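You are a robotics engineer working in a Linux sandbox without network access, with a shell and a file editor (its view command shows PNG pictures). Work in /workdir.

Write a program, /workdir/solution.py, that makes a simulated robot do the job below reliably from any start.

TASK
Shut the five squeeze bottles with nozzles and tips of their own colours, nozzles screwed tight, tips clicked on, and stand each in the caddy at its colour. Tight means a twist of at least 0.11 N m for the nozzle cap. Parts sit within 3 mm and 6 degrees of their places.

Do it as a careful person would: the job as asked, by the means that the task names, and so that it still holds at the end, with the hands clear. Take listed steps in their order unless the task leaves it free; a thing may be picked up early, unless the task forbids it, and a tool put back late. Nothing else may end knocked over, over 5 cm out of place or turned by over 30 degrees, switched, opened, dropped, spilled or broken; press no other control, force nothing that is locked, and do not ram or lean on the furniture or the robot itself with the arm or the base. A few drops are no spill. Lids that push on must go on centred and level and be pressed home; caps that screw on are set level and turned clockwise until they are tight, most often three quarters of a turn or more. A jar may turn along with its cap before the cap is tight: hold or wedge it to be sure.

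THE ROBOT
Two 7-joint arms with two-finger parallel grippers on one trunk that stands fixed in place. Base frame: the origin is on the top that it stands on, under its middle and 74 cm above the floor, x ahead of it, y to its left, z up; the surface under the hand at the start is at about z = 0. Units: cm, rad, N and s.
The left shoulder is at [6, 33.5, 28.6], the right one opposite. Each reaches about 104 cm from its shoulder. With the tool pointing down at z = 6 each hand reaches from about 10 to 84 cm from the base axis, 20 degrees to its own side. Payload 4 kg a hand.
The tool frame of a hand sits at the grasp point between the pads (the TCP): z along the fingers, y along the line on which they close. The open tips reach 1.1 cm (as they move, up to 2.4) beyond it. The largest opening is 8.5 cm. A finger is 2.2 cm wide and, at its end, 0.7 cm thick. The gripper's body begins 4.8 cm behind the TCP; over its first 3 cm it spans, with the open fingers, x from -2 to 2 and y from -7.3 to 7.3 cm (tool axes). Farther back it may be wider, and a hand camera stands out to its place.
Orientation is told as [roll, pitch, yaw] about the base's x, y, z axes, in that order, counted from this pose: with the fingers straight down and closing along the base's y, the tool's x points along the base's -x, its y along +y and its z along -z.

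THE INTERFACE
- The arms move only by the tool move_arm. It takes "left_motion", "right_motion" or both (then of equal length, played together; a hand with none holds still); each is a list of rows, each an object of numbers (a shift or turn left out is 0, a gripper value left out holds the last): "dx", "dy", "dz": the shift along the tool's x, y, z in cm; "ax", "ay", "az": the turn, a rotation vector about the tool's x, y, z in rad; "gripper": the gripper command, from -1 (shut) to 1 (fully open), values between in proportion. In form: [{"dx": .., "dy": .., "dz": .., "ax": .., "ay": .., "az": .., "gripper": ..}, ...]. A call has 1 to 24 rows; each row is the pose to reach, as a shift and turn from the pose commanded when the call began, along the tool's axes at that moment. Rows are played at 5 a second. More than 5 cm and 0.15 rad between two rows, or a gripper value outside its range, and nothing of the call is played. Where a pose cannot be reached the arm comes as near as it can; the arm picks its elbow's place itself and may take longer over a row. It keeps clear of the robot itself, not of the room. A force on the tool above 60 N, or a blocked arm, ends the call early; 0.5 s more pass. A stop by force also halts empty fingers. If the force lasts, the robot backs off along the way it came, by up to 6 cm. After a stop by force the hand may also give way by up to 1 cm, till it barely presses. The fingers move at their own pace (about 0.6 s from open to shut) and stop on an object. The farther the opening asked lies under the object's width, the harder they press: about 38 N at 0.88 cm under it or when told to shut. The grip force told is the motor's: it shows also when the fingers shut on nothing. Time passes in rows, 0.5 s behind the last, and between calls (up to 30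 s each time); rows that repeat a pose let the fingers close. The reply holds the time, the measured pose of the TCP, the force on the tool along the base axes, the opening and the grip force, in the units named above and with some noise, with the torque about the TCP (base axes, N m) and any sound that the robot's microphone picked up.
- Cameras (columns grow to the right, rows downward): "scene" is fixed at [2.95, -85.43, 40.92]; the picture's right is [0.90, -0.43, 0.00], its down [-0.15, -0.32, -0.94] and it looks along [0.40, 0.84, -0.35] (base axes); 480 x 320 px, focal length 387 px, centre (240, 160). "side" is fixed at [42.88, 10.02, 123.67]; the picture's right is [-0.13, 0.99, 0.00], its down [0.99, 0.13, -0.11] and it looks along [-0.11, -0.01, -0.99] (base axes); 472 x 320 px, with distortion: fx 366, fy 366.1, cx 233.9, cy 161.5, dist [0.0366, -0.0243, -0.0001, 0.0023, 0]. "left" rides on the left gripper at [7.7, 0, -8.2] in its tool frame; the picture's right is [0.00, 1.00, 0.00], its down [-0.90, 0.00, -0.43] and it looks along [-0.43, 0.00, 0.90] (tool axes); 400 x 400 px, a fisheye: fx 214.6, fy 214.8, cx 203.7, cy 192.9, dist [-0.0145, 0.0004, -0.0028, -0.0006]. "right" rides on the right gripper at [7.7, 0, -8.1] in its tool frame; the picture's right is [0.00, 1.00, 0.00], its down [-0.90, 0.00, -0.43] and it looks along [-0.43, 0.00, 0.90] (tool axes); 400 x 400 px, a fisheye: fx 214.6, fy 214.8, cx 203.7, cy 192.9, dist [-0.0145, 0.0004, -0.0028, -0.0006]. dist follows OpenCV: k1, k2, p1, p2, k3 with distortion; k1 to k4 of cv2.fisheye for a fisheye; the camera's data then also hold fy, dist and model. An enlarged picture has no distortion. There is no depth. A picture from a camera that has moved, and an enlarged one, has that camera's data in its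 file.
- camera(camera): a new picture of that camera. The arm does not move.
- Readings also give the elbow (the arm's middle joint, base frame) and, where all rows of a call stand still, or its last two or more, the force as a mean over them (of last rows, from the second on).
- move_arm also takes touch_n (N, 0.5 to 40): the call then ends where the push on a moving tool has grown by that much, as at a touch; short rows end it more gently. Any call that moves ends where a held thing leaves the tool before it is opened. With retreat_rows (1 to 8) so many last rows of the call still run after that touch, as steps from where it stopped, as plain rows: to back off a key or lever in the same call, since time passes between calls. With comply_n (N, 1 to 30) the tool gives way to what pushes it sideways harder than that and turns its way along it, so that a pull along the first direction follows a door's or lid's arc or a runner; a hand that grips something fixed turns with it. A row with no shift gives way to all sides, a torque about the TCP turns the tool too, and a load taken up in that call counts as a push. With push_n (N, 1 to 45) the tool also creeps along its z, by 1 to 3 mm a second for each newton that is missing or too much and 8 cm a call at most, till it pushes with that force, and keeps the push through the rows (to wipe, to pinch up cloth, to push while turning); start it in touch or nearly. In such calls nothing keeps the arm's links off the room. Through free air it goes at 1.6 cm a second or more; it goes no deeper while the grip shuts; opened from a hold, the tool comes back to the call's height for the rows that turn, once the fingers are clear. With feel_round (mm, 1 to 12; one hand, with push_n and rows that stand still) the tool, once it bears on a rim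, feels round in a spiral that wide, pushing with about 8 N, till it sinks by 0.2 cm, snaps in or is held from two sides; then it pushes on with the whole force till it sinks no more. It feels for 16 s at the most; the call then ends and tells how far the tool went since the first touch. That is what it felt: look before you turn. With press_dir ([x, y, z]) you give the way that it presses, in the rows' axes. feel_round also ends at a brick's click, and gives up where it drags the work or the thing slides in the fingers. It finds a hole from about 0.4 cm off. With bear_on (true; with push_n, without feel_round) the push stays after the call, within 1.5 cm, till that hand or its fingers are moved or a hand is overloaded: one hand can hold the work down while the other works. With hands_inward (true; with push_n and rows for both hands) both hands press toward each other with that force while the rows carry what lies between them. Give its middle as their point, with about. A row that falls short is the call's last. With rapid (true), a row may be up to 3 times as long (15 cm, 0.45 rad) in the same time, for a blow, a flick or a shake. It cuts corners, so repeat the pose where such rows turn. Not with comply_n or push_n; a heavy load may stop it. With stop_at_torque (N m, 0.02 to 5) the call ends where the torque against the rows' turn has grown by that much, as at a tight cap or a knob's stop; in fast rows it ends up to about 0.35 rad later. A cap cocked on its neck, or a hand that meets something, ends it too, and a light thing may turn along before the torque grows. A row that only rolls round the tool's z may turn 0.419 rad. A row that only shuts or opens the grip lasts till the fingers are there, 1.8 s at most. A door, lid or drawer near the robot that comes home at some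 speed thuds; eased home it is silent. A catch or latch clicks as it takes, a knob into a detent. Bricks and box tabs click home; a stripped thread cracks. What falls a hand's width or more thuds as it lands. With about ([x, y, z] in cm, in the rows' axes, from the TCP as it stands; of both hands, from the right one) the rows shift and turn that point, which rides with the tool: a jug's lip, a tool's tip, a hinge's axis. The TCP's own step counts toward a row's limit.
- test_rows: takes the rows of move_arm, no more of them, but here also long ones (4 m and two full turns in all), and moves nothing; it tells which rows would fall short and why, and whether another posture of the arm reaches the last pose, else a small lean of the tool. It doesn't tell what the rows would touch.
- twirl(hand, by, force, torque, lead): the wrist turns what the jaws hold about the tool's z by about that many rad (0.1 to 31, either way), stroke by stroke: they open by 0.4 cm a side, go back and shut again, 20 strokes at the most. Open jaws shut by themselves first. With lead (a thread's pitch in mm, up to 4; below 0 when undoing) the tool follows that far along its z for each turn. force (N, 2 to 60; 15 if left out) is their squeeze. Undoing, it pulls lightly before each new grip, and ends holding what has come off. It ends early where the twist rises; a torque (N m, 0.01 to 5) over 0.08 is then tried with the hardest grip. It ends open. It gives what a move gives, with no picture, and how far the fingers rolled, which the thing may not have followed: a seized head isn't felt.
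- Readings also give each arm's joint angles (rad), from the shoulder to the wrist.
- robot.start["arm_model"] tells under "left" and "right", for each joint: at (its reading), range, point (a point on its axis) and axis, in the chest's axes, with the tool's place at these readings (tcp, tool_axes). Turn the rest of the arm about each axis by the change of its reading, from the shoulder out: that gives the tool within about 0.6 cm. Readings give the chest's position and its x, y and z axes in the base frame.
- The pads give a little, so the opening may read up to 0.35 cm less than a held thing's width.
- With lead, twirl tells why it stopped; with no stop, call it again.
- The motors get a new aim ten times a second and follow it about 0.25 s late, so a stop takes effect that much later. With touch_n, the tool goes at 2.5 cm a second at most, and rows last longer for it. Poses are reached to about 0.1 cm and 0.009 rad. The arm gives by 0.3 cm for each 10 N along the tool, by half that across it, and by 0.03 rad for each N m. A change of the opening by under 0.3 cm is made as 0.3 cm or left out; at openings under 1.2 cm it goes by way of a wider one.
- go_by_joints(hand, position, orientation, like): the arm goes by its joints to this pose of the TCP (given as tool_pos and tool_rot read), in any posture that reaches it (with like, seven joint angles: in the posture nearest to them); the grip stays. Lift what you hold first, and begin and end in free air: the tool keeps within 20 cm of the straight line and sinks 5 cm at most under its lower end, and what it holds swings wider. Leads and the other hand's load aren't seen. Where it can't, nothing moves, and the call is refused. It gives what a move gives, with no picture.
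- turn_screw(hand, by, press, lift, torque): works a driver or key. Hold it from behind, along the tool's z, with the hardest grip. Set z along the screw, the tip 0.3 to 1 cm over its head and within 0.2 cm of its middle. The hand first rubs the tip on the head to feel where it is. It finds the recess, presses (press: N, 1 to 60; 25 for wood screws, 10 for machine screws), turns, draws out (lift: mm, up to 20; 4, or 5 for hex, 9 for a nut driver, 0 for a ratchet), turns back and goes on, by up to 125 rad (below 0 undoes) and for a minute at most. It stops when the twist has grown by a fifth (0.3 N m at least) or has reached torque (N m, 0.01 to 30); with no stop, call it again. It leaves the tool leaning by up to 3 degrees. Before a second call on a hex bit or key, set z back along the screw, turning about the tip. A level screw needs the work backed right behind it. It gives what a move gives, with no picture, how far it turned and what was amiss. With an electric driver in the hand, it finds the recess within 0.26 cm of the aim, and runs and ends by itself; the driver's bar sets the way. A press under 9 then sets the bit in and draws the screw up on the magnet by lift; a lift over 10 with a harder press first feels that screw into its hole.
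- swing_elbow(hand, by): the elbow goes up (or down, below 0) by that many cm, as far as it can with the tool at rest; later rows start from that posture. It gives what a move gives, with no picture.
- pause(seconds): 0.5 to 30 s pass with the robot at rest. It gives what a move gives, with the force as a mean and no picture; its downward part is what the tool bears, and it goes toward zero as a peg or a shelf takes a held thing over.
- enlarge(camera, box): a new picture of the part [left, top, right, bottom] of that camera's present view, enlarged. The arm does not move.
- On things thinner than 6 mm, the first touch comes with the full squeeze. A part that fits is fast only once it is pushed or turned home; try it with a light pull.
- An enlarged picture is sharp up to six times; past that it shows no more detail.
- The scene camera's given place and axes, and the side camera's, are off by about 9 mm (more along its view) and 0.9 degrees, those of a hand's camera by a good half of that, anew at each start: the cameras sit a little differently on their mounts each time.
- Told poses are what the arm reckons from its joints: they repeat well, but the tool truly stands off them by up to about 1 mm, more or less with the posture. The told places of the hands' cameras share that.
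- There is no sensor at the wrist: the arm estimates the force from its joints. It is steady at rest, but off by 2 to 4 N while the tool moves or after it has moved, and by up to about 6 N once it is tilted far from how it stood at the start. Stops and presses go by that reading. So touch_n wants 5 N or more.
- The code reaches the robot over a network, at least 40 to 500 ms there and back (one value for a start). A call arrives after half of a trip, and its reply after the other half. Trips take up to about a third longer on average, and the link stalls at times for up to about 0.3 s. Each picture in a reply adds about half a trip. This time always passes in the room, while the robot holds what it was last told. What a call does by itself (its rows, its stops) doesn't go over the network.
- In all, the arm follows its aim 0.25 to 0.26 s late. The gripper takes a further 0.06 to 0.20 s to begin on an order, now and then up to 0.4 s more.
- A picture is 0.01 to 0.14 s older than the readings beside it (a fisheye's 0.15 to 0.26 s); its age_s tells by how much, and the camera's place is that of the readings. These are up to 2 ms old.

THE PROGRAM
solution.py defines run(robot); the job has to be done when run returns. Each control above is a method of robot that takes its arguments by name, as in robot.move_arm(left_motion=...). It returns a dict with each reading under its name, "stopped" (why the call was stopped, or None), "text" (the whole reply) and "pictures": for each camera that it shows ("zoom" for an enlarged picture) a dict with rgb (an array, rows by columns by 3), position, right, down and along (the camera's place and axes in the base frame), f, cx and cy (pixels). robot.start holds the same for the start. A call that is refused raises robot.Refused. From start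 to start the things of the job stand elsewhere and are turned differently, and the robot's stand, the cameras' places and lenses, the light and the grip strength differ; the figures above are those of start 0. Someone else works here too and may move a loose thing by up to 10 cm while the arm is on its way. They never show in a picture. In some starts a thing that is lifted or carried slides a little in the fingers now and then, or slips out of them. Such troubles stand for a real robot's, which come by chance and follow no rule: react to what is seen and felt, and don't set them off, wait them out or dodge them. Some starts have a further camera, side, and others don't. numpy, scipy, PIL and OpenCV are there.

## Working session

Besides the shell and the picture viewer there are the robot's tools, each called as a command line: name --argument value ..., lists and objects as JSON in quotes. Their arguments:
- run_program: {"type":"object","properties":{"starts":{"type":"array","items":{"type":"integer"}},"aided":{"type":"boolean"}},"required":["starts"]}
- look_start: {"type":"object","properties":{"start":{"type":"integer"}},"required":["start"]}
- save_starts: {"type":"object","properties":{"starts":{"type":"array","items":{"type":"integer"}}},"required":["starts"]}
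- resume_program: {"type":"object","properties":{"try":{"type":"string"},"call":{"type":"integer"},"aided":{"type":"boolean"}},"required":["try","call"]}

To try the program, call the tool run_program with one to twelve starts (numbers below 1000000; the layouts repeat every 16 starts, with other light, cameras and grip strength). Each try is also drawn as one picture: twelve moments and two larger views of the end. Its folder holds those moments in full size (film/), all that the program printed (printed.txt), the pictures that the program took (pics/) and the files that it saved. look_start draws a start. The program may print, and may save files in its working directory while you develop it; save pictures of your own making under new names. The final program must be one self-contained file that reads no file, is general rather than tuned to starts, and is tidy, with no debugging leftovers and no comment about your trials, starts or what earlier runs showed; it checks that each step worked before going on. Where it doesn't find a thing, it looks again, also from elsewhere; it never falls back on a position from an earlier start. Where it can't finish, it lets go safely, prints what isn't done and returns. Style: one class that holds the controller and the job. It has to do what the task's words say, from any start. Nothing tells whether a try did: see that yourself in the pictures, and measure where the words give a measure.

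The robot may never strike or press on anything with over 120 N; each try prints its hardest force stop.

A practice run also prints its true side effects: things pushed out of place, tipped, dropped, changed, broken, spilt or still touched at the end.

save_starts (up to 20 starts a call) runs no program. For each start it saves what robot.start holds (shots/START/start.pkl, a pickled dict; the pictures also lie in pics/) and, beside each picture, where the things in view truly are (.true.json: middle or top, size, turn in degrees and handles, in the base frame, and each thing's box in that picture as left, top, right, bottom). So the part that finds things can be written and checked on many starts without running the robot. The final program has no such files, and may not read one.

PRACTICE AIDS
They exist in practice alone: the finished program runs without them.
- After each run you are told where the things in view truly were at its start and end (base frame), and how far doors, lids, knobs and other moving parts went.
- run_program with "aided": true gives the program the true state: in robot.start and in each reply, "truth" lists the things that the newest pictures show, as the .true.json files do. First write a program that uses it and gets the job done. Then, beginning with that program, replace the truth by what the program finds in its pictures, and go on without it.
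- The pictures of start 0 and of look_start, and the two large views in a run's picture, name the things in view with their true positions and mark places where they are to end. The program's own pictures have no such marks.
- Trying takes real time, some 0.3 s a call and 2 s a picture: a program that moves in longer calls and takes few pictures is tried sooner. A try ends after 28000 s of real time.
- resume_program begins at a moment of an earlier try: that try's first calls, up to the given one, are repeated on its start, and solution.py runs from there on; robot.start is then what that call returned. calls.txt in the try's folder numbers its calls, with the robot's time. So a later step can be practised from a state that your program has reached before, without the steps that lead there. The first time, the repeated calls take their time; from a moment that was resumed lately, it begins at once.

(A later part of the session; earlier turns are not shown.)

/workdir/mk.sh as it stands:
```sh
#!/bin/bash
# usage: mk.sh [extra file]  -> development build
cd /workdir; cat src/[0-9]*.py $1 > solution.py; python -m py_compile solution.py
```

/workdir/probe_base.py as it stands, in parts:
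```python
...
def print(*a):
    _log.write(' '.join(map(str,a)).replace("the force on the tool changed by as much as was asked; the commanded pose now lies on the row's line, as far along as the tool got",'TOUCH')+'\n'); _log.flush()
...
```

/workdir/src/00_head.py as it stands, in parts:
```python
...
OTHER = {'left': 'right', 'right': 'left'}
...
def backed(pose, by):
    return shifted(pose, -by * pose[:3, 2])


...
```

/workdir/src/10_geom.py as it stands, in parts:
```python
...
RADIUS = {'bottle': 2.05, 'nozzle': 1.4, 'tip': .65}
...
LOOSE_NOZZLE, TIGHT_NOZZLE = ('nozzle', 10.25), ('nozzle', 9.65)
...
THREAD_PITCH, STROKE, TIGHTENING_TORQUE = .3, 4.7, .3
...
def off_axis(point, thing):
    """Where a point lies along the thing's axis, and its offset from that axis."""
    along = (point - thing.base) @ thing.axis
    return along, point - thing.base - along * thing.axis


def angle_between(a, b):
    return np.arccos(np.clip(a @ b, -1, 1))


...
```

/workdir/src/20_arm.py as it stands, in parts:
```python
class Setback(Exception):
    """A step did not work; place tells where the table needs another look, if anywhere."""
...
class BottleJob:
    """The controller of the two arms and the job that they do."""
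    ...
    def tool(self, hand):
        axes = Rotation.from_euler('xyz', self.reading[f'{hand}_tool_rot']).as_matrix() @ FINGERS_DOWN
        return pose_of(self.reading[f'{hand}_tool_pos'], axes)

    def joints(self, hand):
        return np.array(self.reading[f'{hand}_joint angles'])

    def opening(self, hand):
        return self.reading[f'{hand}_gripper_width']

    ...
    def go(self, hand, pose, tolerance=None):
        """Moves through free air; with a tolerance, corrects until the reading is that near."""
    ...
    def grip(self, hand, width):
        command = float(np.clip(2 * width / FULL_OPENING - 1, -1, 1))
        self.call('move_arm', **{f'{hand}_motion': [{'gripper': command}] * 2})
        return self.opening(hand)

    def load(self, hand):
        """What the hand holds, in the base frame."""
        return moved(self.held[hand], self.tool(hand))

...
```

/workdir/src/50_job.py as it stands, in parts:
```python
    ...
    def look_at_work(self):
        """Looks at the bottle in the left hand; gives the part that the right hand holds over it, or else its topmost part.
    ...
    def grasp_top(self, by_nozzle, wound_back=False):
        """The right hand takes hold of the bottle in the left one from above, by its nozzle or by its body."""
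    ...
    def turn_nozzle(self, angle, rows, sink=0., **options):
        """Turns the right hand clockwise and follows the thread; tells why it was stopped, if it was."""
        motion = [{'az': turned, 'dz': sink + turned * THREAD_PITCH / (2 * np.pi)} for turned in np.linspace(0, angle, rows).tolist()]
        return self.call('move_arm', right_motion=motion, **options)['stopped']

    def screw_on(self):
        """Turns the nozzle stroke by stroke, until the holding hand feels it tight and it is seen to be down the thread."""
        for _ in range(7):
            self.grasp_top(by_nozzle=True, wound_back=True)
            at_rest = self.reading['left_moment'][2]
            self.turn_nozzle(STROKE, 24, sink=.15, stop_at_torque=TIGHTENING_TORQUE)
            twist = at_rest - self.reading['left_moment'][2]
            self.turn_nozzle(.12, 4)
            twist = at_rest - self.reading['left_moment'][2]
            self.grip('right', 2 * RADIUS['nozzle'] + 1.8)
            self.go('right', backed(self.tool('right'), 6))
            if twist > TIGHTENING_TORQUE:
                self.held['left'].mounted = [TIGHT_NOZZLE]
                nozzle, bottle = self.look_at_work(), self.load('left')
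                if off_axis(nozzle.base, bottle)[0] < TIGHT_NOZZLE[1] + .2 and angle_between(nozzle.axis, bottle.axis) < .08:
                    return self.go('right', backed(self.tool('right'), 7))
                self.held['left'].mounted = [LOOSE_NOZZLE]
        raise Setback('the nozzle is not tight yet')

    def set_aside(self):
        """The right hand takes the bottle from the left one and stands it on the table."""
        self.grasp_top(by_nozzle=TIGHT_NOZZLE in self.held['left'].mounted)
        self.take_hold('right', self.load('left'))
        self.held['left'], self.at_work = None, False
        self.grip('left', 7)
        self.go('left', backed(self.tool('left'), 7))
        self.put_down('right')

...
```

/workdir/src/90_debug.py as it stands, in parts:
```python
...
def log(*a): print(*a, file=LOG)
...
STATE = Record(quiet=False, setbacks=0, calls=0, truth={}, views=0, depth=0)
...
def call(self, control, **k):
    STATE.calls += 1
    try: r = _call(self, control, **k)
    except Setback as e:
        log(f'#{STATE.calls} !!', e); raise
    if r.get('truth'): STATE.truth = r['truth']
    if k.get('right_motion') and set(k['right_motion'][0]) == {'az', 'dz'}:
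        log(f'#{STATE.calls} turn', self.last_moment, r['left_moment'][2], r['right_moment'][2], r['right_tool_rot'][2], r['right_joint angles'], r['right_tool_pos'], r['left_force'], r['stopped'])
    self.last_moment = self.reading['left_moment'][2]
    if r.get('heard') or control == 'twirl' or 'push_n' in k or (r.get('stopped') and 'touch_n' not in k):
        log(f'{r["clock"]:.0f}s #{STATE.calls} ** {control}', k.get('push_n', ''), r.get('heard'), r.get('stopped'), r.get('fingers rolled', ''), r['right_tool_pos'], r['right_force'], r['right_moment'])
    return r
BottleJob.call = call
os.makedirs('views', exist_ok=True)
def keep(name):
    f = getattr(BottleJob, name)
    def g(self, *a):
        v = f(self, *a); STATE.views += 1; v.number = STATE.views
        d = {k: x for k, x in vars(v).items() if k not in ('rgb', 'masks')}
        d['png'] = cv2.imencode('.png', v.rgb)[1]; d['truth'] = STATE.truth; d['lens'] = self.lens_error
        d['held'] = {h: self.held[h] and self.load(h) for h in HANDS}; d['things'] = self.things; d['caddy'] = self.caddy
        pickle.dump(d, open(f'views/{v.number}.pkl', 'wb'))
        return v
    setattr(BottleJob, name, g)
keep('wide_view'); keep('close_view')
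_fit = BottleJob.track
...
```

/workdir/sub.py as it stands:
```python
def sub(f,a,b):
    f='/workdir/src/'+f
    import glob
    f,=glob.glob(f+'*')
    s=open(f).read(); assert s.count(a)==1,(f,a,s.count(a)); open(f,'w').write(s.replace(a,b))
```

run_program --starts '[5,7,8,10,12,13]' --aided true

```text
start 5: the program ran to its end; ended at 705 s after 476 calls; force stops 0; side effects: none; picture: runs/028_start5/film.png
truly, at the start (base frame, cm): bottle caddy middle [26.6, -5.1, 2.1], turned 5.0 degrees; squeeze bottle middle [33.2, 30.2, 6.4], turned -76.0 degrees; squeeze bottle middle [18.7, 34.3, 6.4], turned 112.0 degrees; squeeze bottle middle [31.9, 22.7, 6.4], turned -101.0 degrees; squeeze bottle middle [30.6, 7.1, 5.5], turned -56.0 degrees; squeeze bottle middle [22.8, 27.0, 6.4], turned -111.0 degrees; nozzle cap middle [28.6, -15.9, 1.4], turned -153.0 degrees; tip cap middle [14.2, -14.2, 0.7], turned 72.0 degrees; nozzle cap middle [41.6, -39.5, 2.3], turned -22.0 degrees; tip cap middle [41.3, -34.0, 1.6], turned 18.0 degrees; nozzle cap middle [28.1, -40.3, 2.3], turned 104.0 degrees; tip cap middle [18.7, -43.9, 1.6], turned 90.0 degrees; nozzle cap middle [36.2, -30.8, 2.3], turned -36.0 degrees; tip cap middle [19.6, -33.7, 1.6], turned 96.0 degrees; nozzle cap middle [38.8, -52.6, 1.4], turned -160.0 degrees; tip cap middle [26.6, -45.5, 1.6], turned -23.0 degrees
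truly, at the end (base frame, cm): bottle caddy middle [26.6, -5.1, 2.1], turned 5.0 degrees; squeeze bottle middle [33.2, 30.2, 6.4], turned -76.0 degrees; squeeze bottle middle [18.7, 34.3, 6.4], turned 112.0 degrees; squeeze bottle middle [31.9, 22.7, 6.4], turned -101.0 degrees; squeeze bottle middle [32.2, -3.5, 6.5], turned -55.0 degrees; squeeze bottle middle [22.8, 27.0, 6.4], turned -111.0 degrees; nozzle cap middle [28.6, -15.9, 1.4], turned -153.0 degrees; tip cap middle [14.2, -14.2, 0.7], turned 72.0 degrees; nozzle cap middle [41.5, -39.8, 2.3], turned -109.0 degrees; tip cap middle [41.4, -34.3, 1.5], turned -73.0 degrees; nozzle cap middle [27.7, -40.3, 2.3], turned -173.0 degrees; tip cap middle [18.4, -43.9, 1.5], turned 178.0 degrees; nozzle cap middle [32.2, -3.5, 12.7], turned -79.0 degrees; tip cap middle [32.2, -3.5, 14.4], turned 174.0 degrees; nozzle cap middle [38.8, -52.6, 1.4], turned -160.0 degrees; tip cap middle [26.5, -45.8, 1.5], turned -112.0 degrees
teal: the nozzle is not tight yet
teal: the teal tip slipped out of the right hand
clock 704 calls 476 cpu 50

start 7: the program ran to its end; ended at 547 s after 363 calls; force stops 0; side effects: none; picture: runs/028_start7/film.png
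truly, at the start (base frame, cm): bottle caddy middle [38.3, -1.8, 2.1], turned 109.0 degrees; squeeze bottle middle [38.7, 36.0, 6.4], turned -72.0 degrees; squeeze bottle middle [14.0, 39.7, 2.1], turned 86.0 degrees; squeeze bottle middle [38.4, 27.4, 6.4], turned -87.0 degrees; squeeze bottle middle [14.3, 2.7, 5.5], turned -23.0 degrees; squeeze bottle middle [28.6, 32.0, 6.4], turned -107.0 degrees; nozzle cap middle [26.2, -48.6, 1.4], turned 102.0 degrees; tip cap middle [41.6, -28.6, 1.5], turned 153.0 degrees; nozzle cap middle [49.7, -41.4, 1.4], turned -73.0 degrees; tip cap middle [37.9, -44.3, 1.5], turned 128.0 degrees; nozzle cap middle [34.3, -32.0, 2.3], turned 108.0 degrees; tip cap middle [50.6, -26.1, 0.6], turned 25.0 degrees; nozzle cap middle [33.6, -40.2, 2.3], turned 159.0 degrees; tip cap middle [17.2, -38.4, 0.7], turned -72.0 degrees; nozzle cap middle [20.8, -43.4, 1.4], turned -120.0 degrees; tip cap middle [30.6, -30.8, 1.5], turned 15.0 degrees
truly, at the end (base frame, cm): bottle caddy middle [38.3, -1.8, 2.1], turned 109.0 degrees; squeeze bottle middle [38.7, 36.0, 6.4], turned -72.0 degrees; squeeze bottle middle [14.0, 39.7, 2.1], turned 86.0 degrees; squeeze bottle middle [38.4, 27.4, 6.4], turned -87.0 degrees; squeeze bottle middle [35.6, 3.1, 6.5], turned 165.0 degrees; squeeze bottle middle [28.6, 32.0, 6.4], turned -107.0 degrees; nozzle cap middle [26.2, -48.6, 1.4], turned 102.0 degrees; tip cap middle [41.6, -28.6, 1.5], turned 153.0 degrees; nozzle cap middle [49.7, -41.4, 1.4], turned -73.0 degrees; tip cap middle [37.9, -44.3, 1.5], turned 128.0 degrees; nozzle cap middle [34.3, -32.0, 2.3], turned 108.0 degrees; tip cap middle [50.6, -26.1, 0.6], turned 25.0 degrees; nozzle cap middle [35.6, 3.1, 12.7], turned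 -156.0 degrees; tip cap middle [35.6, 3.1, 14.4], turned -67.0 degrees; nozzle cap middle [20.8, -43.4, 1.4], turned -120.0 degrees; tip cap middle [30.6, -30.8, 1.5], turned 15.0 degrees
clock 546 calls 363 cpu 41

start 8: the program ran to its end; ended at 568 s after 397 calls; force stops 0; side effects: none; picture: runs/028_start8/film.png
truly, at the start (base frame, cm): bottle caddy middle [37.7, -11.1, 2.1], turned 89.0 degrees; squeeze bottle middle [39.8, 24.3, 6.4], turned -70.0 degrees; squeeze bottle middle [14.4, 28.5, 5.5], turned 172.0 degrees; squeeze bottle middle [40.2, 17.1, 6.4], turned 31.0 degrees; squeeze bottle middle [33.8, 13.9, 6.4], turned 84.0 degrees; squeeze bottle middle [27.0, 18.8, 6.4], turned 172.0 degrees; nozzle cap middle [52.4, -38.6, 1.4], turned 82.0 degrees; tip cap middle [16.3, -49.9, 0.7], turned 54.0 degrees; nozzle cap middle [21.4, -37.4, 1.4], turned 51.0 degrees; tip cap middle [37.8, -65.7, 0.7], turned -146.0 degrees; nozzle cap middle [34.9, -45.9, 2.3], turned 61.0 degrees; tip cap middle [30.0, -25.2, 0.7], turned -147.0 degrees; nozzle cap middle [42.3, -42.8, 2.3], turned -176.0 degrees; tip cap middle [47.6, -23.4, 0.7], turned -27.0 degrees; nozzle cap middle [28.7, -63.4, 1.1], turned 98.0 degrees; tip cap middle [26.4, -49.9, 1.6], turned -22.0 degrees
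truly, at the end (base frame, cm): bottle caddy middle [37.7, -11.1, 2.1], turned 89.0 degrees; squeeze bottle middle [39.8, 24.3, 6.4], turned -70.0 degrees; squeeze bottle middle [14.4, 28.5, 5.5], turned 172.0 degrees; squeeze bottle middle [40.2, 17.1, 6.4], turned 31.0 degrees; squeeze bottle middle [36.8, -5.5, 6.5], turned 73.0 degrees; squeeze bottle middle [27.0, 18.8, 6.4], turned 172.0 degrees; nozzle cap middle [52.4, -38.6, 1.4], turned 82.0 degrees; tip cap middle [16.3, -49.9, 0.7], turned 54.0 degrees; nozzle cap middle [21.4, -37.4, 1.4], turned 51.0 degrees; tip cap middle [37.8, -65.7, 0.7], turned -146.0 degrees; nozzle cap middle [34.6, -45.7, 2.3], turned 150.0 degrees; tip cap middle [30.0, -25.2, 0.7], turned -147.0 degrees; nozzle cap middle [36.8, -5.5, 12.7], turned -44.0 degrees; tip cap middle [36.8, -5.5, 14.4], turned -40.0 degrees; nozzle cap middle [28.7, -63.4, 1.1], turned 98.0 degrees; tip cap middle [26.5, -49.7, 1.5], turned 68.0 degrees
teal: the right arm finds no way
clock 568 calls 397 cpu 43

start 10: the program ran to its end; ended at 546 s after 373 calls; force stops 0; side effects: none; picture: runs/028_start10/film.png
truly, at the start (base frame, cm): bottle caddy middle [37.6, 14.5, 2.1], turned 82.0 degrees; squeeze bottle middle [36.6, 47.4, 6.4], turned 19.0 degrees; squeeze bottle middle [29.8, 66.5, 2.1], turned -3.0 degrees; squeeze bottle middle [36.2, 40.1, 6.4], turned 1.0 degrees; squeeze bottle middle [25.0, 32.8, 6.4], turned -142.0 degrees; squeeze bottle middle [23.0, 43.6, 6.4], turned -160.0 degrees; nozzle cap middle [27.5, -34.1, 1.4], turned -86.0 degrees; tip cap middle [55.8, -10.1, 0.7], turned 162.0 degrees; nozzle cap middle [28.4, -16.4, 2.3], turned 171.0 degrees; tip cap middle [34.9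, -4.4, 1.6], turned 104.0 degrees; nozzle cap middle [35.2, -20.7, 2.3], turned 154.0 degrees; tip cap middle [42.5, -6.7, 1.6], turned 111.0 degrees; nozzle cap middle [36.7, -28.9, 2.3], turned -135.0 degrees; tip cap middle [17.6, -10.4, 0.7], turned -61.0 degrees; nozzle cap middle [47.9, -16.4, 2.3], turned 48.0 degrees; tip cap middle [17.8, 7.3, 0.7], turned 67.0 degrees
truly, at the end (base frame, cm): bottle caddy middle [37.6, 14.5, 2.1], turned 82.0 degrees; squeeze bottle middle [36.6, 47.4, 6.4], turned 19.0 degrees; squeeze bottle middle [29.8, 66.5, 2.1], turned -3.0 degrees; squeeze bottle middle [36.2, 40.1, 6.4], turned 1.0 degrees; squeeze bottle middle [37.4, 20.2, 6.5], turned 105.0 degrees; squeeze bottle middle [23.0, 43.6, 6.4], turned -160.0 degrees; nozzle cap middle [27.5, -34.1, 1.4], turned -86.0 degrees; tip cap middle [55.8, -10.1, 0.7], turned 162.0 degrees; nozzle cap middle [28.5, -16.0, 2.3], turned 82.0 degrees; tip cap middle [34.6, -4.4, 1.5], turned -166.0 degrees; nozzle cap middle [35.3, -20.4, 2.3], turned 65.0 degrees; tip cap middle [42.2, -6.8, 1.5], turned -159.0 degrees; nozzle cap middle [37.4, 20.2, 12.7], turned -169.0 degrees; tip cap middle [37.4, 20.2, 14.4], turned -163.0 degrees; nozzle cap middle [47.6, -16.2, 2.3], turned 136.0 degrees; tip cap middle [17.8, 7.3, 0.7], turned 67.0 degrees
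clock 546 calls 373 cpu 42

start 12: the program ran to its end; ended at 523 s after 356 calls; force stops 0; side effects: none; picture: runs/028_start12/film.png
truly, at the start (base frame, cm): bottle caddy middle [32.2, 11.5, 2.1], turned -48.0 degrees; squeeze bottle middle [39.3, 43.2, 6.4], turned -115.0 degrees; squeeze bottle middle [24.8, 61.3, 2.1], turned 178.0 degrees; squeeze bottle middle [41.0, 36.4, 6.4], turned -92.0 degrees; squeeze bottle middle [29.4, 31.9, 6.4], turned -40.0 degrees; squeeze bottle middle [26.3, 39.9, 6.4], turned 145.0 degrees; nozzle cap middle [49.7, -31.2, 1.1], turned -25.0 degrees; tip cap middle [44.7, -34.5, 1.5], turned 86.0 degrees; nozzle cap middle [22.3, -39.1, 1.4], turned 75.0 degrees; tip cap middle [31.9, -28.5, 1.5], turned -169.0 degrees; nozzle cap middle [31.8, -21.5, 2.3], turned 126.0 degrees; tip cap middle [29.4, -25.1, 1.5], turned 94.0 degrees; nozzle cap middle [36.0, -38.1, 1.1], turned -39.0 degrees; tip cap middle [19.9, -6.0, 0.7], turned 151.0 degrees; nozzle cap middle [22.1, -18.0, 1.4], turned -89.0 degrees; tip cap middle [42.4, -5.4, 0.7], turned -170.0 degrees
truly, at the end (base frame, cm): bottle caddy middle [32.2, 11.5, 2.1], turned -48.0 degrees; squeeze bottle middle [39.3, 43.2, 6.4], turned -115.0 degrees; squeeze bottle middle [24.8, 61.3, 2.1], turned 178.0 degrees; squeeze bottle middle [41.0, 36.4, 6.4], turned -92.0 degrees; squeeze bottle middle [36.7, 8.0, 6.5], turned 9.0 degrees; squeeze bottle middle [26.3, 39.9, 6.4], turned 145.0 degrees; nozzle cap middle [49.7, -31.2, 1.1], turned -25.0 degrees; tip cap middle [44.7, -34.5, 1.5], turned 86.0 degrees; nozzle cap middle [22.3, -39.1, 1.4], turned 75.0 degrees; tip cap middle [31.9, -28.5, 1.5], turned -169.0 degrees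; nozzle cap middle [31.8, -21.5, 2.3], turned 126.0 degrees; tip cap middle [29.4, -25.1, 1.5], turned 94.0 degrees; nozzle cap middle [36.7, 8.0, 12.7], turned -145.0 degrees; tip cap middle [36.7, 8.0, 14.4], turned -15.0 degrees; nozzle cap middle [22.1, -18.0, 1.4], turned -89.0 degrees; tip cap middle [42.4, -5.4, 0.7], turned -170.0 degrees
clock 523 calls 356 cpu 42

start 13: the program ran to its end; ended at 496 s after 341 calls; force stops 0; side effects: none; picture: runs/028_start13/film.png
truly, at the start (base frame, cm): bottle caddy middle [35.8, 9.0, 2.1], turned -90.0 degrees; squeeze bottle middle [36.3, 41.7, 6.4], turned 80.0 degrees; squeeze bottle middle [15.2, 56.2, 2.1], turned 87.0 degrees; squeeze bottle middle [36.4, 34.9, 6.4], turned -160.0 degrees; squeeze bottle middle [16.4, 29.7, 5.5], turned 21.0 degrees; squeeze bottle middle [24.1, 38.4, 6.4], turned 100.0 degrees; nozzle cap middle [43.4, -3.0, 1.4], turned -8.0 degrees; tip cap middle [24.7, 1.2, 0.7], turned -25.0 degrees; nozzle cap middle [50.4, -15.1, 1.4], turned 75.0 degrees; tip cap middle [24.3, -19.1, 1.6], turned 108.0 degrees; nozzle cap middle [30.2, -23.2, 2.3], turned -107.0 degrees; tip cap middle [25.1, -3.9, 0.7], turned -17.0 degrees; nozzle cap middle [33.6, -39.2, 1.4], turned -163.0 degrees; tip cap middle [48.8, -5.9, 0.7], turned -12.0 degrees; nozzle cap middle [42.4, -37.7, 1.4], turned -141.0 degrees; tip cap middle [23.6, 21.5, 0.7], turned -169.0 degrees
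truly, at the end (base frame, cm): bottle caddy middle [35.8, 9.0, 2.1], turned -90.0 degrees; squeeze bottle middle [36.3, 41.7, 6.4], turned 80.0 degrees; squeeze bottle middle [15.2, 56.2, 2.1], turned 87.0 degrees; squeeze bottle middle [36.4, 34.9, 6.4], turned -160.0 degrees; squeeze bottle middle [36.9, 3.4, 6.5], turned -135.0 degrees; squeeze bottle middle [24.1, 38.4, 6.4], turned 100.0 degrees; nozzle cap middle [43.4, -3.0, 1.4], turned -8.0 degrees; tip cap middle [24.7, 1.2, 0.7], turned -25.0 degrees; nozzle cap middle [50.4, -15.1, 1.4], turned 75.0 degrees; tip cap middle [24.3, -19.1, 1.6], turned 108.0 degrees; nozzle cap middle [30.2, -23.2, 2.3], turned -107.0 degrees; tip cap middle [25.1, -3.9, 0.7], turned -17.0 degrees; nozzle cap middle [36.9, 3.4, 12.7], turned 129.0 degrees; tip cap middle [36.9, 3.4, 14.4], turned 128.0 degrees; nozzle cap middle [42.4, -37.7, 1.4], turned -141.0 degrees; tip cap middle [23.6, 21.5, 0.7], turned -169.0 degrees
clock 496 calls 341 cpu 43
```

```bash
cd /workdir; for s in 5 7 8 10 12 13; do echo == $s; grep -hE '#[0-9]+ turn|!!' runs/028_start$s/log.txt | sed -E 's/\[[^]]*\] \[/[/; s/the torque.*/TQ/' | cut -c1-110 | head -22; done
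```

```text
== 5
#186 turn 0.12 0.38 -0.01 1.648 [31.06, -9.88, 31.99] [-1.6, -3.6, 0.0] None
#187 turn 0.38 0.26 0.0 1.524 [31.02, -9.87, 31.94] [-2.7, -4.0, -0.1] None
#204 turn 0.33 0.4 0.1 1.415 [31.03, -9.78, 31.99] [-2.9, -2.6, -0.8] None
#205 turn 0.4 0.3 -0.03 1.3 [31.0, -9.76, 31.98] [-3.1, -2.3, -1.5] None
#219 turn 0.07 0.32 -0.2 -3.054 [30.99, -9.73, 32.07] [-2.5, -1.3, 2.2] stopped in row 18 (right hand): TQ
#220 turn 0.32 -0.14 0.16 3.122 [30.95, -9.74, 32.04] [-1.5, -2.1, 3.5] None
#234 turn -0.03 0.01 -0.19 -0.049 [30.94, -9.75, 32.29] [-2.1, -2.0, 3.7] stopped in row 3 (right hand): TQ
#235 turn 0.01 -0.28 0.19 -0.16 [30.9, -9.73, 32.24] [-3.6, -1.1, 2.8] None
#248 turn 0.04 0.26 -0.18 -0.33 [30.8, -9.68, 32.15] [-2.1, -2.9, 2.5] stopped in row 4 (right hand): TQ
#249 turn 0.26 -0.2 0.23 -0.433 [30.8, -9.65, 32.08] [-2.2, -2.1, 2.1] None
#263 turn 0.0 0.37 -0.21 -0.18 [30.87, -9.65, 32.13] [-2.3, -2.2, 0.7] stopped in row 4 (right hand): TQ
#264 turn 0.37 0.05 0.26 -0.286 [30.84, -9.59, 32.06] [-2.6, -0.3, 1.0] None
#278 turn 0.24 0.33 -0.18 -0.342 [30.78, -9.52, 31.97] [-2.9, -2.7, 0.6] stopped in row 4 (right hand): TQ
#279 turn 0.33 -0.03 0.15 -0.448 [30.74, -9.48, 31.97] [-2.5, -2.7, -0.5] None
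!! SETBACK the nozzle is not tight yet
#294 turn -0.06 0.4 -0.2 -0.389 [30.88, -9.42, 31.9] [-4.0, -2.8, 1.4] stopped in row 4 (right hand): TQ
#295 turn 0.4 -0.06 0.2 -0.49 [30.85, -9.4, 31.87] [-3.3, -2.9, 0.8] None
#310 turn 0.12 0.25 -0.27 -0.398 [30.77, -9.29, 31.81] [-3.4, -1.4, 0.9] stopped in row 4 (right hand): TQ
#311 turn 0.25 -0.1 0.34 -0.501 [30.78, -9.28, 31.77] [-4.3, -1.5, 1.0] None
#325 turn 0.14 0.23 -0.27 -0.403 [30.81, -9.23, 31.73] [-2.2, -1.9, 1.0] stopped in row 4 (right hand): TQ
#326 turn 0.23 -0.27 0.33 -0.504 [30.76, -9.2, 31.69] [-2.5, -1.1, 1.3] None
#351 !! the teal tip slipped out of the right hand
== 7
#189 turn -0.57 -0.4 0.04 1.428 [31.17, -9.93, 32.27] [0.1, 0.8, -4.5] None
#190 turn -0.4 -0.42 0.08 1.305 [31.15, -9.92, 32.26] [0.2, 1.1, -4.6] None
#204 turn -0.48 -0.61 0.03 1.595 [31.07, -9.87, 32.23] [1.5, 0.2, -4.8] None
#205 turn -0.61 -0.64 0.03 1.478 [31.21, -9.85, 32.22] [2.9, -0.1, -5.0] None
#219 turn -0.55 -0.51 -0.01 -2.998 [31.06, -9.96, 32.33] [0.9, -0.7, -2.0] stopped in row 18 (right hand): TQ
#220 turn -0.51 -1.04 0.57 -3.091 [31.05, -9.91, 32.33] [2.0, 1.0, -0.8] None
#270 !! go_by_joints was refused: it found no way there; nothing moved
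#271 !! go_by_joints was refused: it found no way there; nothing moved
#273 !! go_by_joints was refused: it found no way there; nothing moved
#275 !! go_by_joints was refused: it found no way there; nothing moved
== 8
#193 turn 0.7 0.72 0.09 1.293 [31.11, -9.88, 32.34] [-0.1, 2.3, -3.7] None
#194 turn 0.72 0.71 0.04 1.169 [31.1, -9.88, 32.36] [-0.2, 2.3, -3.4] None
#208 turn 0.63 0.77 -0.02 1.546 [31.1, -9.92, 32.2] [-1.0, 2.6, -3.8] None
#209 turn 0.77 0.76 0.01 1.428 [31.1, -9.93, 32.18] [-0.9, 2.3, -4.3] None
#223 turn 0.56 0.67 -0.05 -2.876 [31.14, -9.91, 32.28] [-0.3, 0.9, -1.0] stopped in row 15 (right hand): TQ
#224 turn 0.67 0.66 0.2 -2.983 [31.09, -9.89, 32.23] [-1.0, 1.5, 0.1] None
#238 turn 0.79 0.9 -0.12 -0.157 [31.09, -9.8, 32.23] [-1.3, 1.7, -0.1] stopped in row 4 (right hand): TQ
#239 turn 0.9 0.46 0.24 -0.26 [31.04, -9.77, 32.19] [-0.5, 1.0, 0.1] None
#262 !! go_by_joints was refused: it found no way there; nothing moved
#264 !! go_by_joints was refused: it found no way there; nothing moved
#266 !! go_by_joints was refused: it found no way there; nothing moved
#268 !! go_by_joints was refused: it found no way there; nothing moved
#269 !! go_by_joints was refused: it found no way there; nothing moved
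#270 !! go_by_joints was refused: it found no way there; nothing moved
#272 !! go_by_joints was refused: it found no way there; nothing moved
#274 !! go_by_joints was refused: it found no way there; nothing moved
#276 !! go_by_joints was refused: it found no way there; nothing moved
#278 !! go_by_joints was refused: it found no way there; nothing moved
#280 !! go_by_joints was refused: it found no way there; nothing moved
#282 !! go_by_joints was refused: it found no way there; nothing moved
!! SETBACK the right arm finds no way
== 10
#187 turn 0.1 0.24 0.01 1.582 [30.96, -10.03, 32.22] [1.6, -0.7, -3.8] None
#188 turn 0.24 0.34 0.09 1.461 [30.98, -9.99, 32.22] [0.1, 0.4, -4.6] None
#202 turn -0.01 -0.02 -0.21 1.583 [30.95, -9.99, 32.24] [3.4, 0.3, -3.2] None
#203 turn -0.02 -0.01 -0.25 1.464 [30.96, -9.98, 32.22] [3.4, 0.5, -3.3] None
#220 turn 0.11 0.34 -0.38 2.965 [30.91, -10.03, 32.23] [2.2, 1.1, -0.8] stopped in row 18 (right hand): TQ
#221 turn 0.34 -0.29 0.11 2.868 [30.9, -10.0, 32.21] [3.2, 1.4, -1.7] None
#269 !! go_by_joints was refused: it found no way there; nothing moved
#270 !! go_by_joints was refused: it found no way there; nothing moved
#272 !! go_by_joints was refused: it found no way there; nothing moved
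#274 !! go_by_joints was refused: it found no way there; nothing moved
#310 !! go_by_joints was refused: it found no way there; nothing moved
#311 !! go_by_joints was refused: it found no way there; nothing moved
#313 !! go_by_joints was refused: it found no way there; nothing moved
#315 !! go_by_joints was refused: it found no way there; nothing moved
#316 !! go_by_joints was refused: it found no way there; nothing moved
#317 !! go_by_joints was refused: it found no way there; nothing moved
== 12
#209 turn -0.22 -0.17 -0.05 1.578 [30.95, -10.01, 32.3] [-2.6, -0.3, -2.4] None
#210 turn -0.17 -0.19 -0.05 1.458 [30.97, -10.02, 32.3] [-1.9, 0.3, -2.4] None
#224 turn -0.29 -0.09 -0.06 1.581 [30.98, -9.9, 32.23] [0.0, -0.8, -3.3] None
#225 turn -0.09 -0.16 -0.1 1.466 [30.97, -9.9, 32.22] [-0.4, -1.2, -2.6] None
#240 turn -0.09 0.1 -0.38 -2.882 [30.98, -9.91, 32.39] [-2.1, -1.8, 0.0] stopped in row 16 (right hand): TQ
#241 turn 0.1 -0.42 0.1 -2.986 [30.94, -9.89, 32.4] [-0.1, -1.3, 0.1] None
== 13
#184 turn 0.45 0.19 -0.01 1.572 [31.07, -9.81, 31.89] [3.7, 0.6, -5.7] None
#185 turn 0.19 0.32 -0.03 1.461 [31.11, -9.8, 31.89] [2.5, 0.2, -6.4] None
#199 turn -0.09 -0.26 0.22 1.585 [31.05, -9.81, 31.88] [5.6, 0.8, -6.2] None
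#200 turn -0.26 -0.02 0.04 1.464 [31.02, -9.81, 31.88] [4.9, 3.0, -7.6] None
#214 turn 0.19 0.21 -0.16 -2.805 [30.92, -9.84, 32.07] [1.9, 2.9, -4.6] stopped in row 16 (right hand): TQ
#215 turn 0.21 0.2 0.23 -2.91 [30.9, -9.83, 32.06] [1.5, 3.1, -4.6] None
#229 turn 0.05 0.29 -0.12 -0.127 [30.83, -9.79, 32.01] [1.0, 2.3, -2.4] stopped in row 3 (right hand): TQ
#230 turn 0.29 -0.38 0.62 -0.218 [30.79, -9.77, 31.98] [2.3, 2.7, -6.0] None
```

```bash
cd /workdir && for p in "7 #270" "8 #262" "10 #269" "10 #310"; do set -- $p; grep -h -B2 -A7 "^$2 !!" runs/028_start$1/log.txt | grep -v refused | sed -E 's/ +/ /g; s/\[ /[/g' | cut -c1-150; echo; done; sed -n '262,290p' runs/028_start7/calls.txt | tr '\n' ';'
```

```text
 fit v45 share 0.77 t moved [-0. -0.1 0.03] 1.4deg
409s #269 travel right, [<[32.71 -11.13 44.83] x[0.03 0. 1. ] z[-0.7 0.71 0.02]>, <[32.5
426s #277 travel left, [<[31.21 -9.55 24.8 ] x[-0. -0. 1.] z[-0.42 -0.91 -0. ]>]
 fit v47 share 0.75 b moved [0. -0.01 -0.13] 0.5deg t moved [0.02 -0.03 0.11] 0.1deg
434s #284 fit_to_both -> [b:teal [30.95 -10.09 20.19] [0.02 0. 1. ] [9.65] err [-0.05 0.03 0.19] tilt 1, t:teal [31.17 -9.89 35.47] [0.02 0.01 1. ] er
 fit v49 share 0.76 b moved [0. -0.01 -0.01] 0.1deg t moved [0.01 -0.01 -0. ] 0.1deg

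 fit v43 share 0.69 t moved [-0.04 0.02 0.02] 0.4deg
394s #260 travel right, [<[32.12 -10.78 44.95] x[0.01 -0.04 -1. ] z[-0.57 0.82 -0.04]>, <[3

 fit v45 share 0.81 t moved [-0.02 0.13 0.03] 0.4deg
403s #268 travel right, [<[32.21 -11.14 44.71] x[-0.01 0.01 1. ] z[-0.71 0.71 -0.01]>, <[3
418s #276 travel left, [<[31.21 -9.55 24.8 ] x[-0. -0. 1.] z[-0.42 -0.91 -0. ]>]
 fit v47 share 0.66 b moved [-0.01 0. -0.03] 0.4deg t moved [-0.04 0.04 -0.04] 0.1deg
426s #283 fit_to_both -> [b:teal [31.05 -9.92 19.97] [-0.01 -0. 1. ] [9.65] err [0.01 0.07 -0.03] tilt 0, t:teal [30.83 -9.89 35.13] [-0. 0. 1.] err [
 fit v49 share 0.70 b moved [-0.01 0.01 -0.01] 0.3deg t moved [-0.02 0.03 -0.03] 0.0deg

460s #307 make_way left, array
460s #307 travel left, [<[34. 36. 30.] x[-0. -0. 1.] z[-0.42 -0.91 -0. ]>]
 fit v52 share 0.73 b moved [-0. -0.02 0.04] 0.1deg
475s #322 travel right, [<[26.01 2.01 18.31] x[0.38 0.92 0. ] z[0. 0. -1.]>, <[26.01 2.01 12

262 400.7 s pause;263 400.8 s enlarge;264 402.1 s move_arm;265 405.5 s move_arm;266 406.9 s move_arm;267 408.2 s move_arm;268 409.3 s pause;269 409.4 s enlarge;270 410.9 s move_arm;271 411.9 s move_arm;272 425.6 s go_by_joints;273 426.4 s move_arm;274 430.0 s go_by_joints;275 430.8 s move_arm;276 432.0 s move_arm;277 433.1 s pause;278 433.2 s enlarge;279 434.4 s pause;280 434.6 s enlarge;281 436.1 s move_arm;282 436.9 s move_arm;283 438.1 s pause;284 438.2 s enlarge;285 439.4 s pause;286 439.5 s enlarge;287 444.9 s move_arm;288 446.1 s move_arm;289 447.2 s move_arm;290 450.8 s go_by_joints;
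```

```bash
cd /workdir && export OMP_NUM_THREADS=1 OPENBLAS_NUM_THREADS=1 && python - <<'E'
from sub import sub
s=open('src/50_job.py').read(); a=s.index("    def screw_on(self):"); b=s.index("    def set_aside(self):")
s=s[:a]+'''    def twist(self):
        """The clockwise twist on the nozzle as both arms reckon it, apart from a constant error."""
        return (self.reading['right_moment'][2] - self.reading['left_moment'][2]) / 2

    def screw_on(self):
        """Turns the nozzle stroke by stroke, until it is felt to be tight and seen to be down the thread.

        The wrist eases off after a stop, so a short last turn draws the nozzle up again.
        """
        for stroke in range(7):
            self.grasp_top(by_nozzle=True, wound_back=True)
            tight = stroke > 3
            if self.turn_nozzle(STROKE, 24, sink=.15, stop_at_torque=TIGHTENING_TORQUE):
                eased = self.twist()
                self.turn_nozzle(.25, 6)
                tight |= self.twist() - eased > .2
            self.grip('right', 2 * RADIUS['nozzle'] + 1.8)
            self.go('right', backed(self.tool('right'), 6))
            if tight:
                self.held['left'].mounted = [TIGHT_NOZZLE]
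                nozzle, bottle = self.look_at_work(), self.load('left')
                if off_axis(nozzle.base, bottle)[0] < TIGHT_NOZZLE[1] + .2 and angle_between(nozzle.axis, bottle.axis) < .08:
                    return self.go('right', backed(self.tool('right'), 7))
                self.held['left'].mounted = [LOOSE_NOZZLE]
        raise Setback('the nozzle is not tight yet')

'''+s[b:]
open('src/50_job.py','w').write(s)
sub('90', "os.makedirs('views', exist_ok=True)\n", """os.makedirs('views', exist_ok=True)
_gbj = BottleJob.go_by_joints
LEGS = open('legs.txt', 'w', buffering=1)
def gbj(self, hand, joints):
    row = [hand, self.joints(hand).tolist(), np.round(joints, 3).tolist(), self.joints(OTHER[hand]).tolist(), self.opening('left'), self.opening('right')]
    try: r = _gbj(self, hand, joints)
    except NoWay:
        print([0, STATE.calls] + row, file=LEGS); raise
    print([1, STATE.calls] + row + [self.joints(hand).tolist()], file=LEGS)
    return r
BottleJob.go_by_joints = gbj
""")
sub('90', "log(f'#{STATE.calls} !!', e); raise", "log(f'#{STATE.calls} refused' if isinstance(e, NoWay) else f'#{STATE.calls} !! {e}'); raise")
sub('90', "r['right_tool_rot'][2], r['right_joint angles'], r['right_tool_pos'], r['left_force'], r['stopped'])", "'%.2f' % self.twist(), r['right_tool_rot'][2], r['right_tool_pos'], (r['stopped'] or '')[:18])")
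E
./mk.sh
```

```text
(no output)
```

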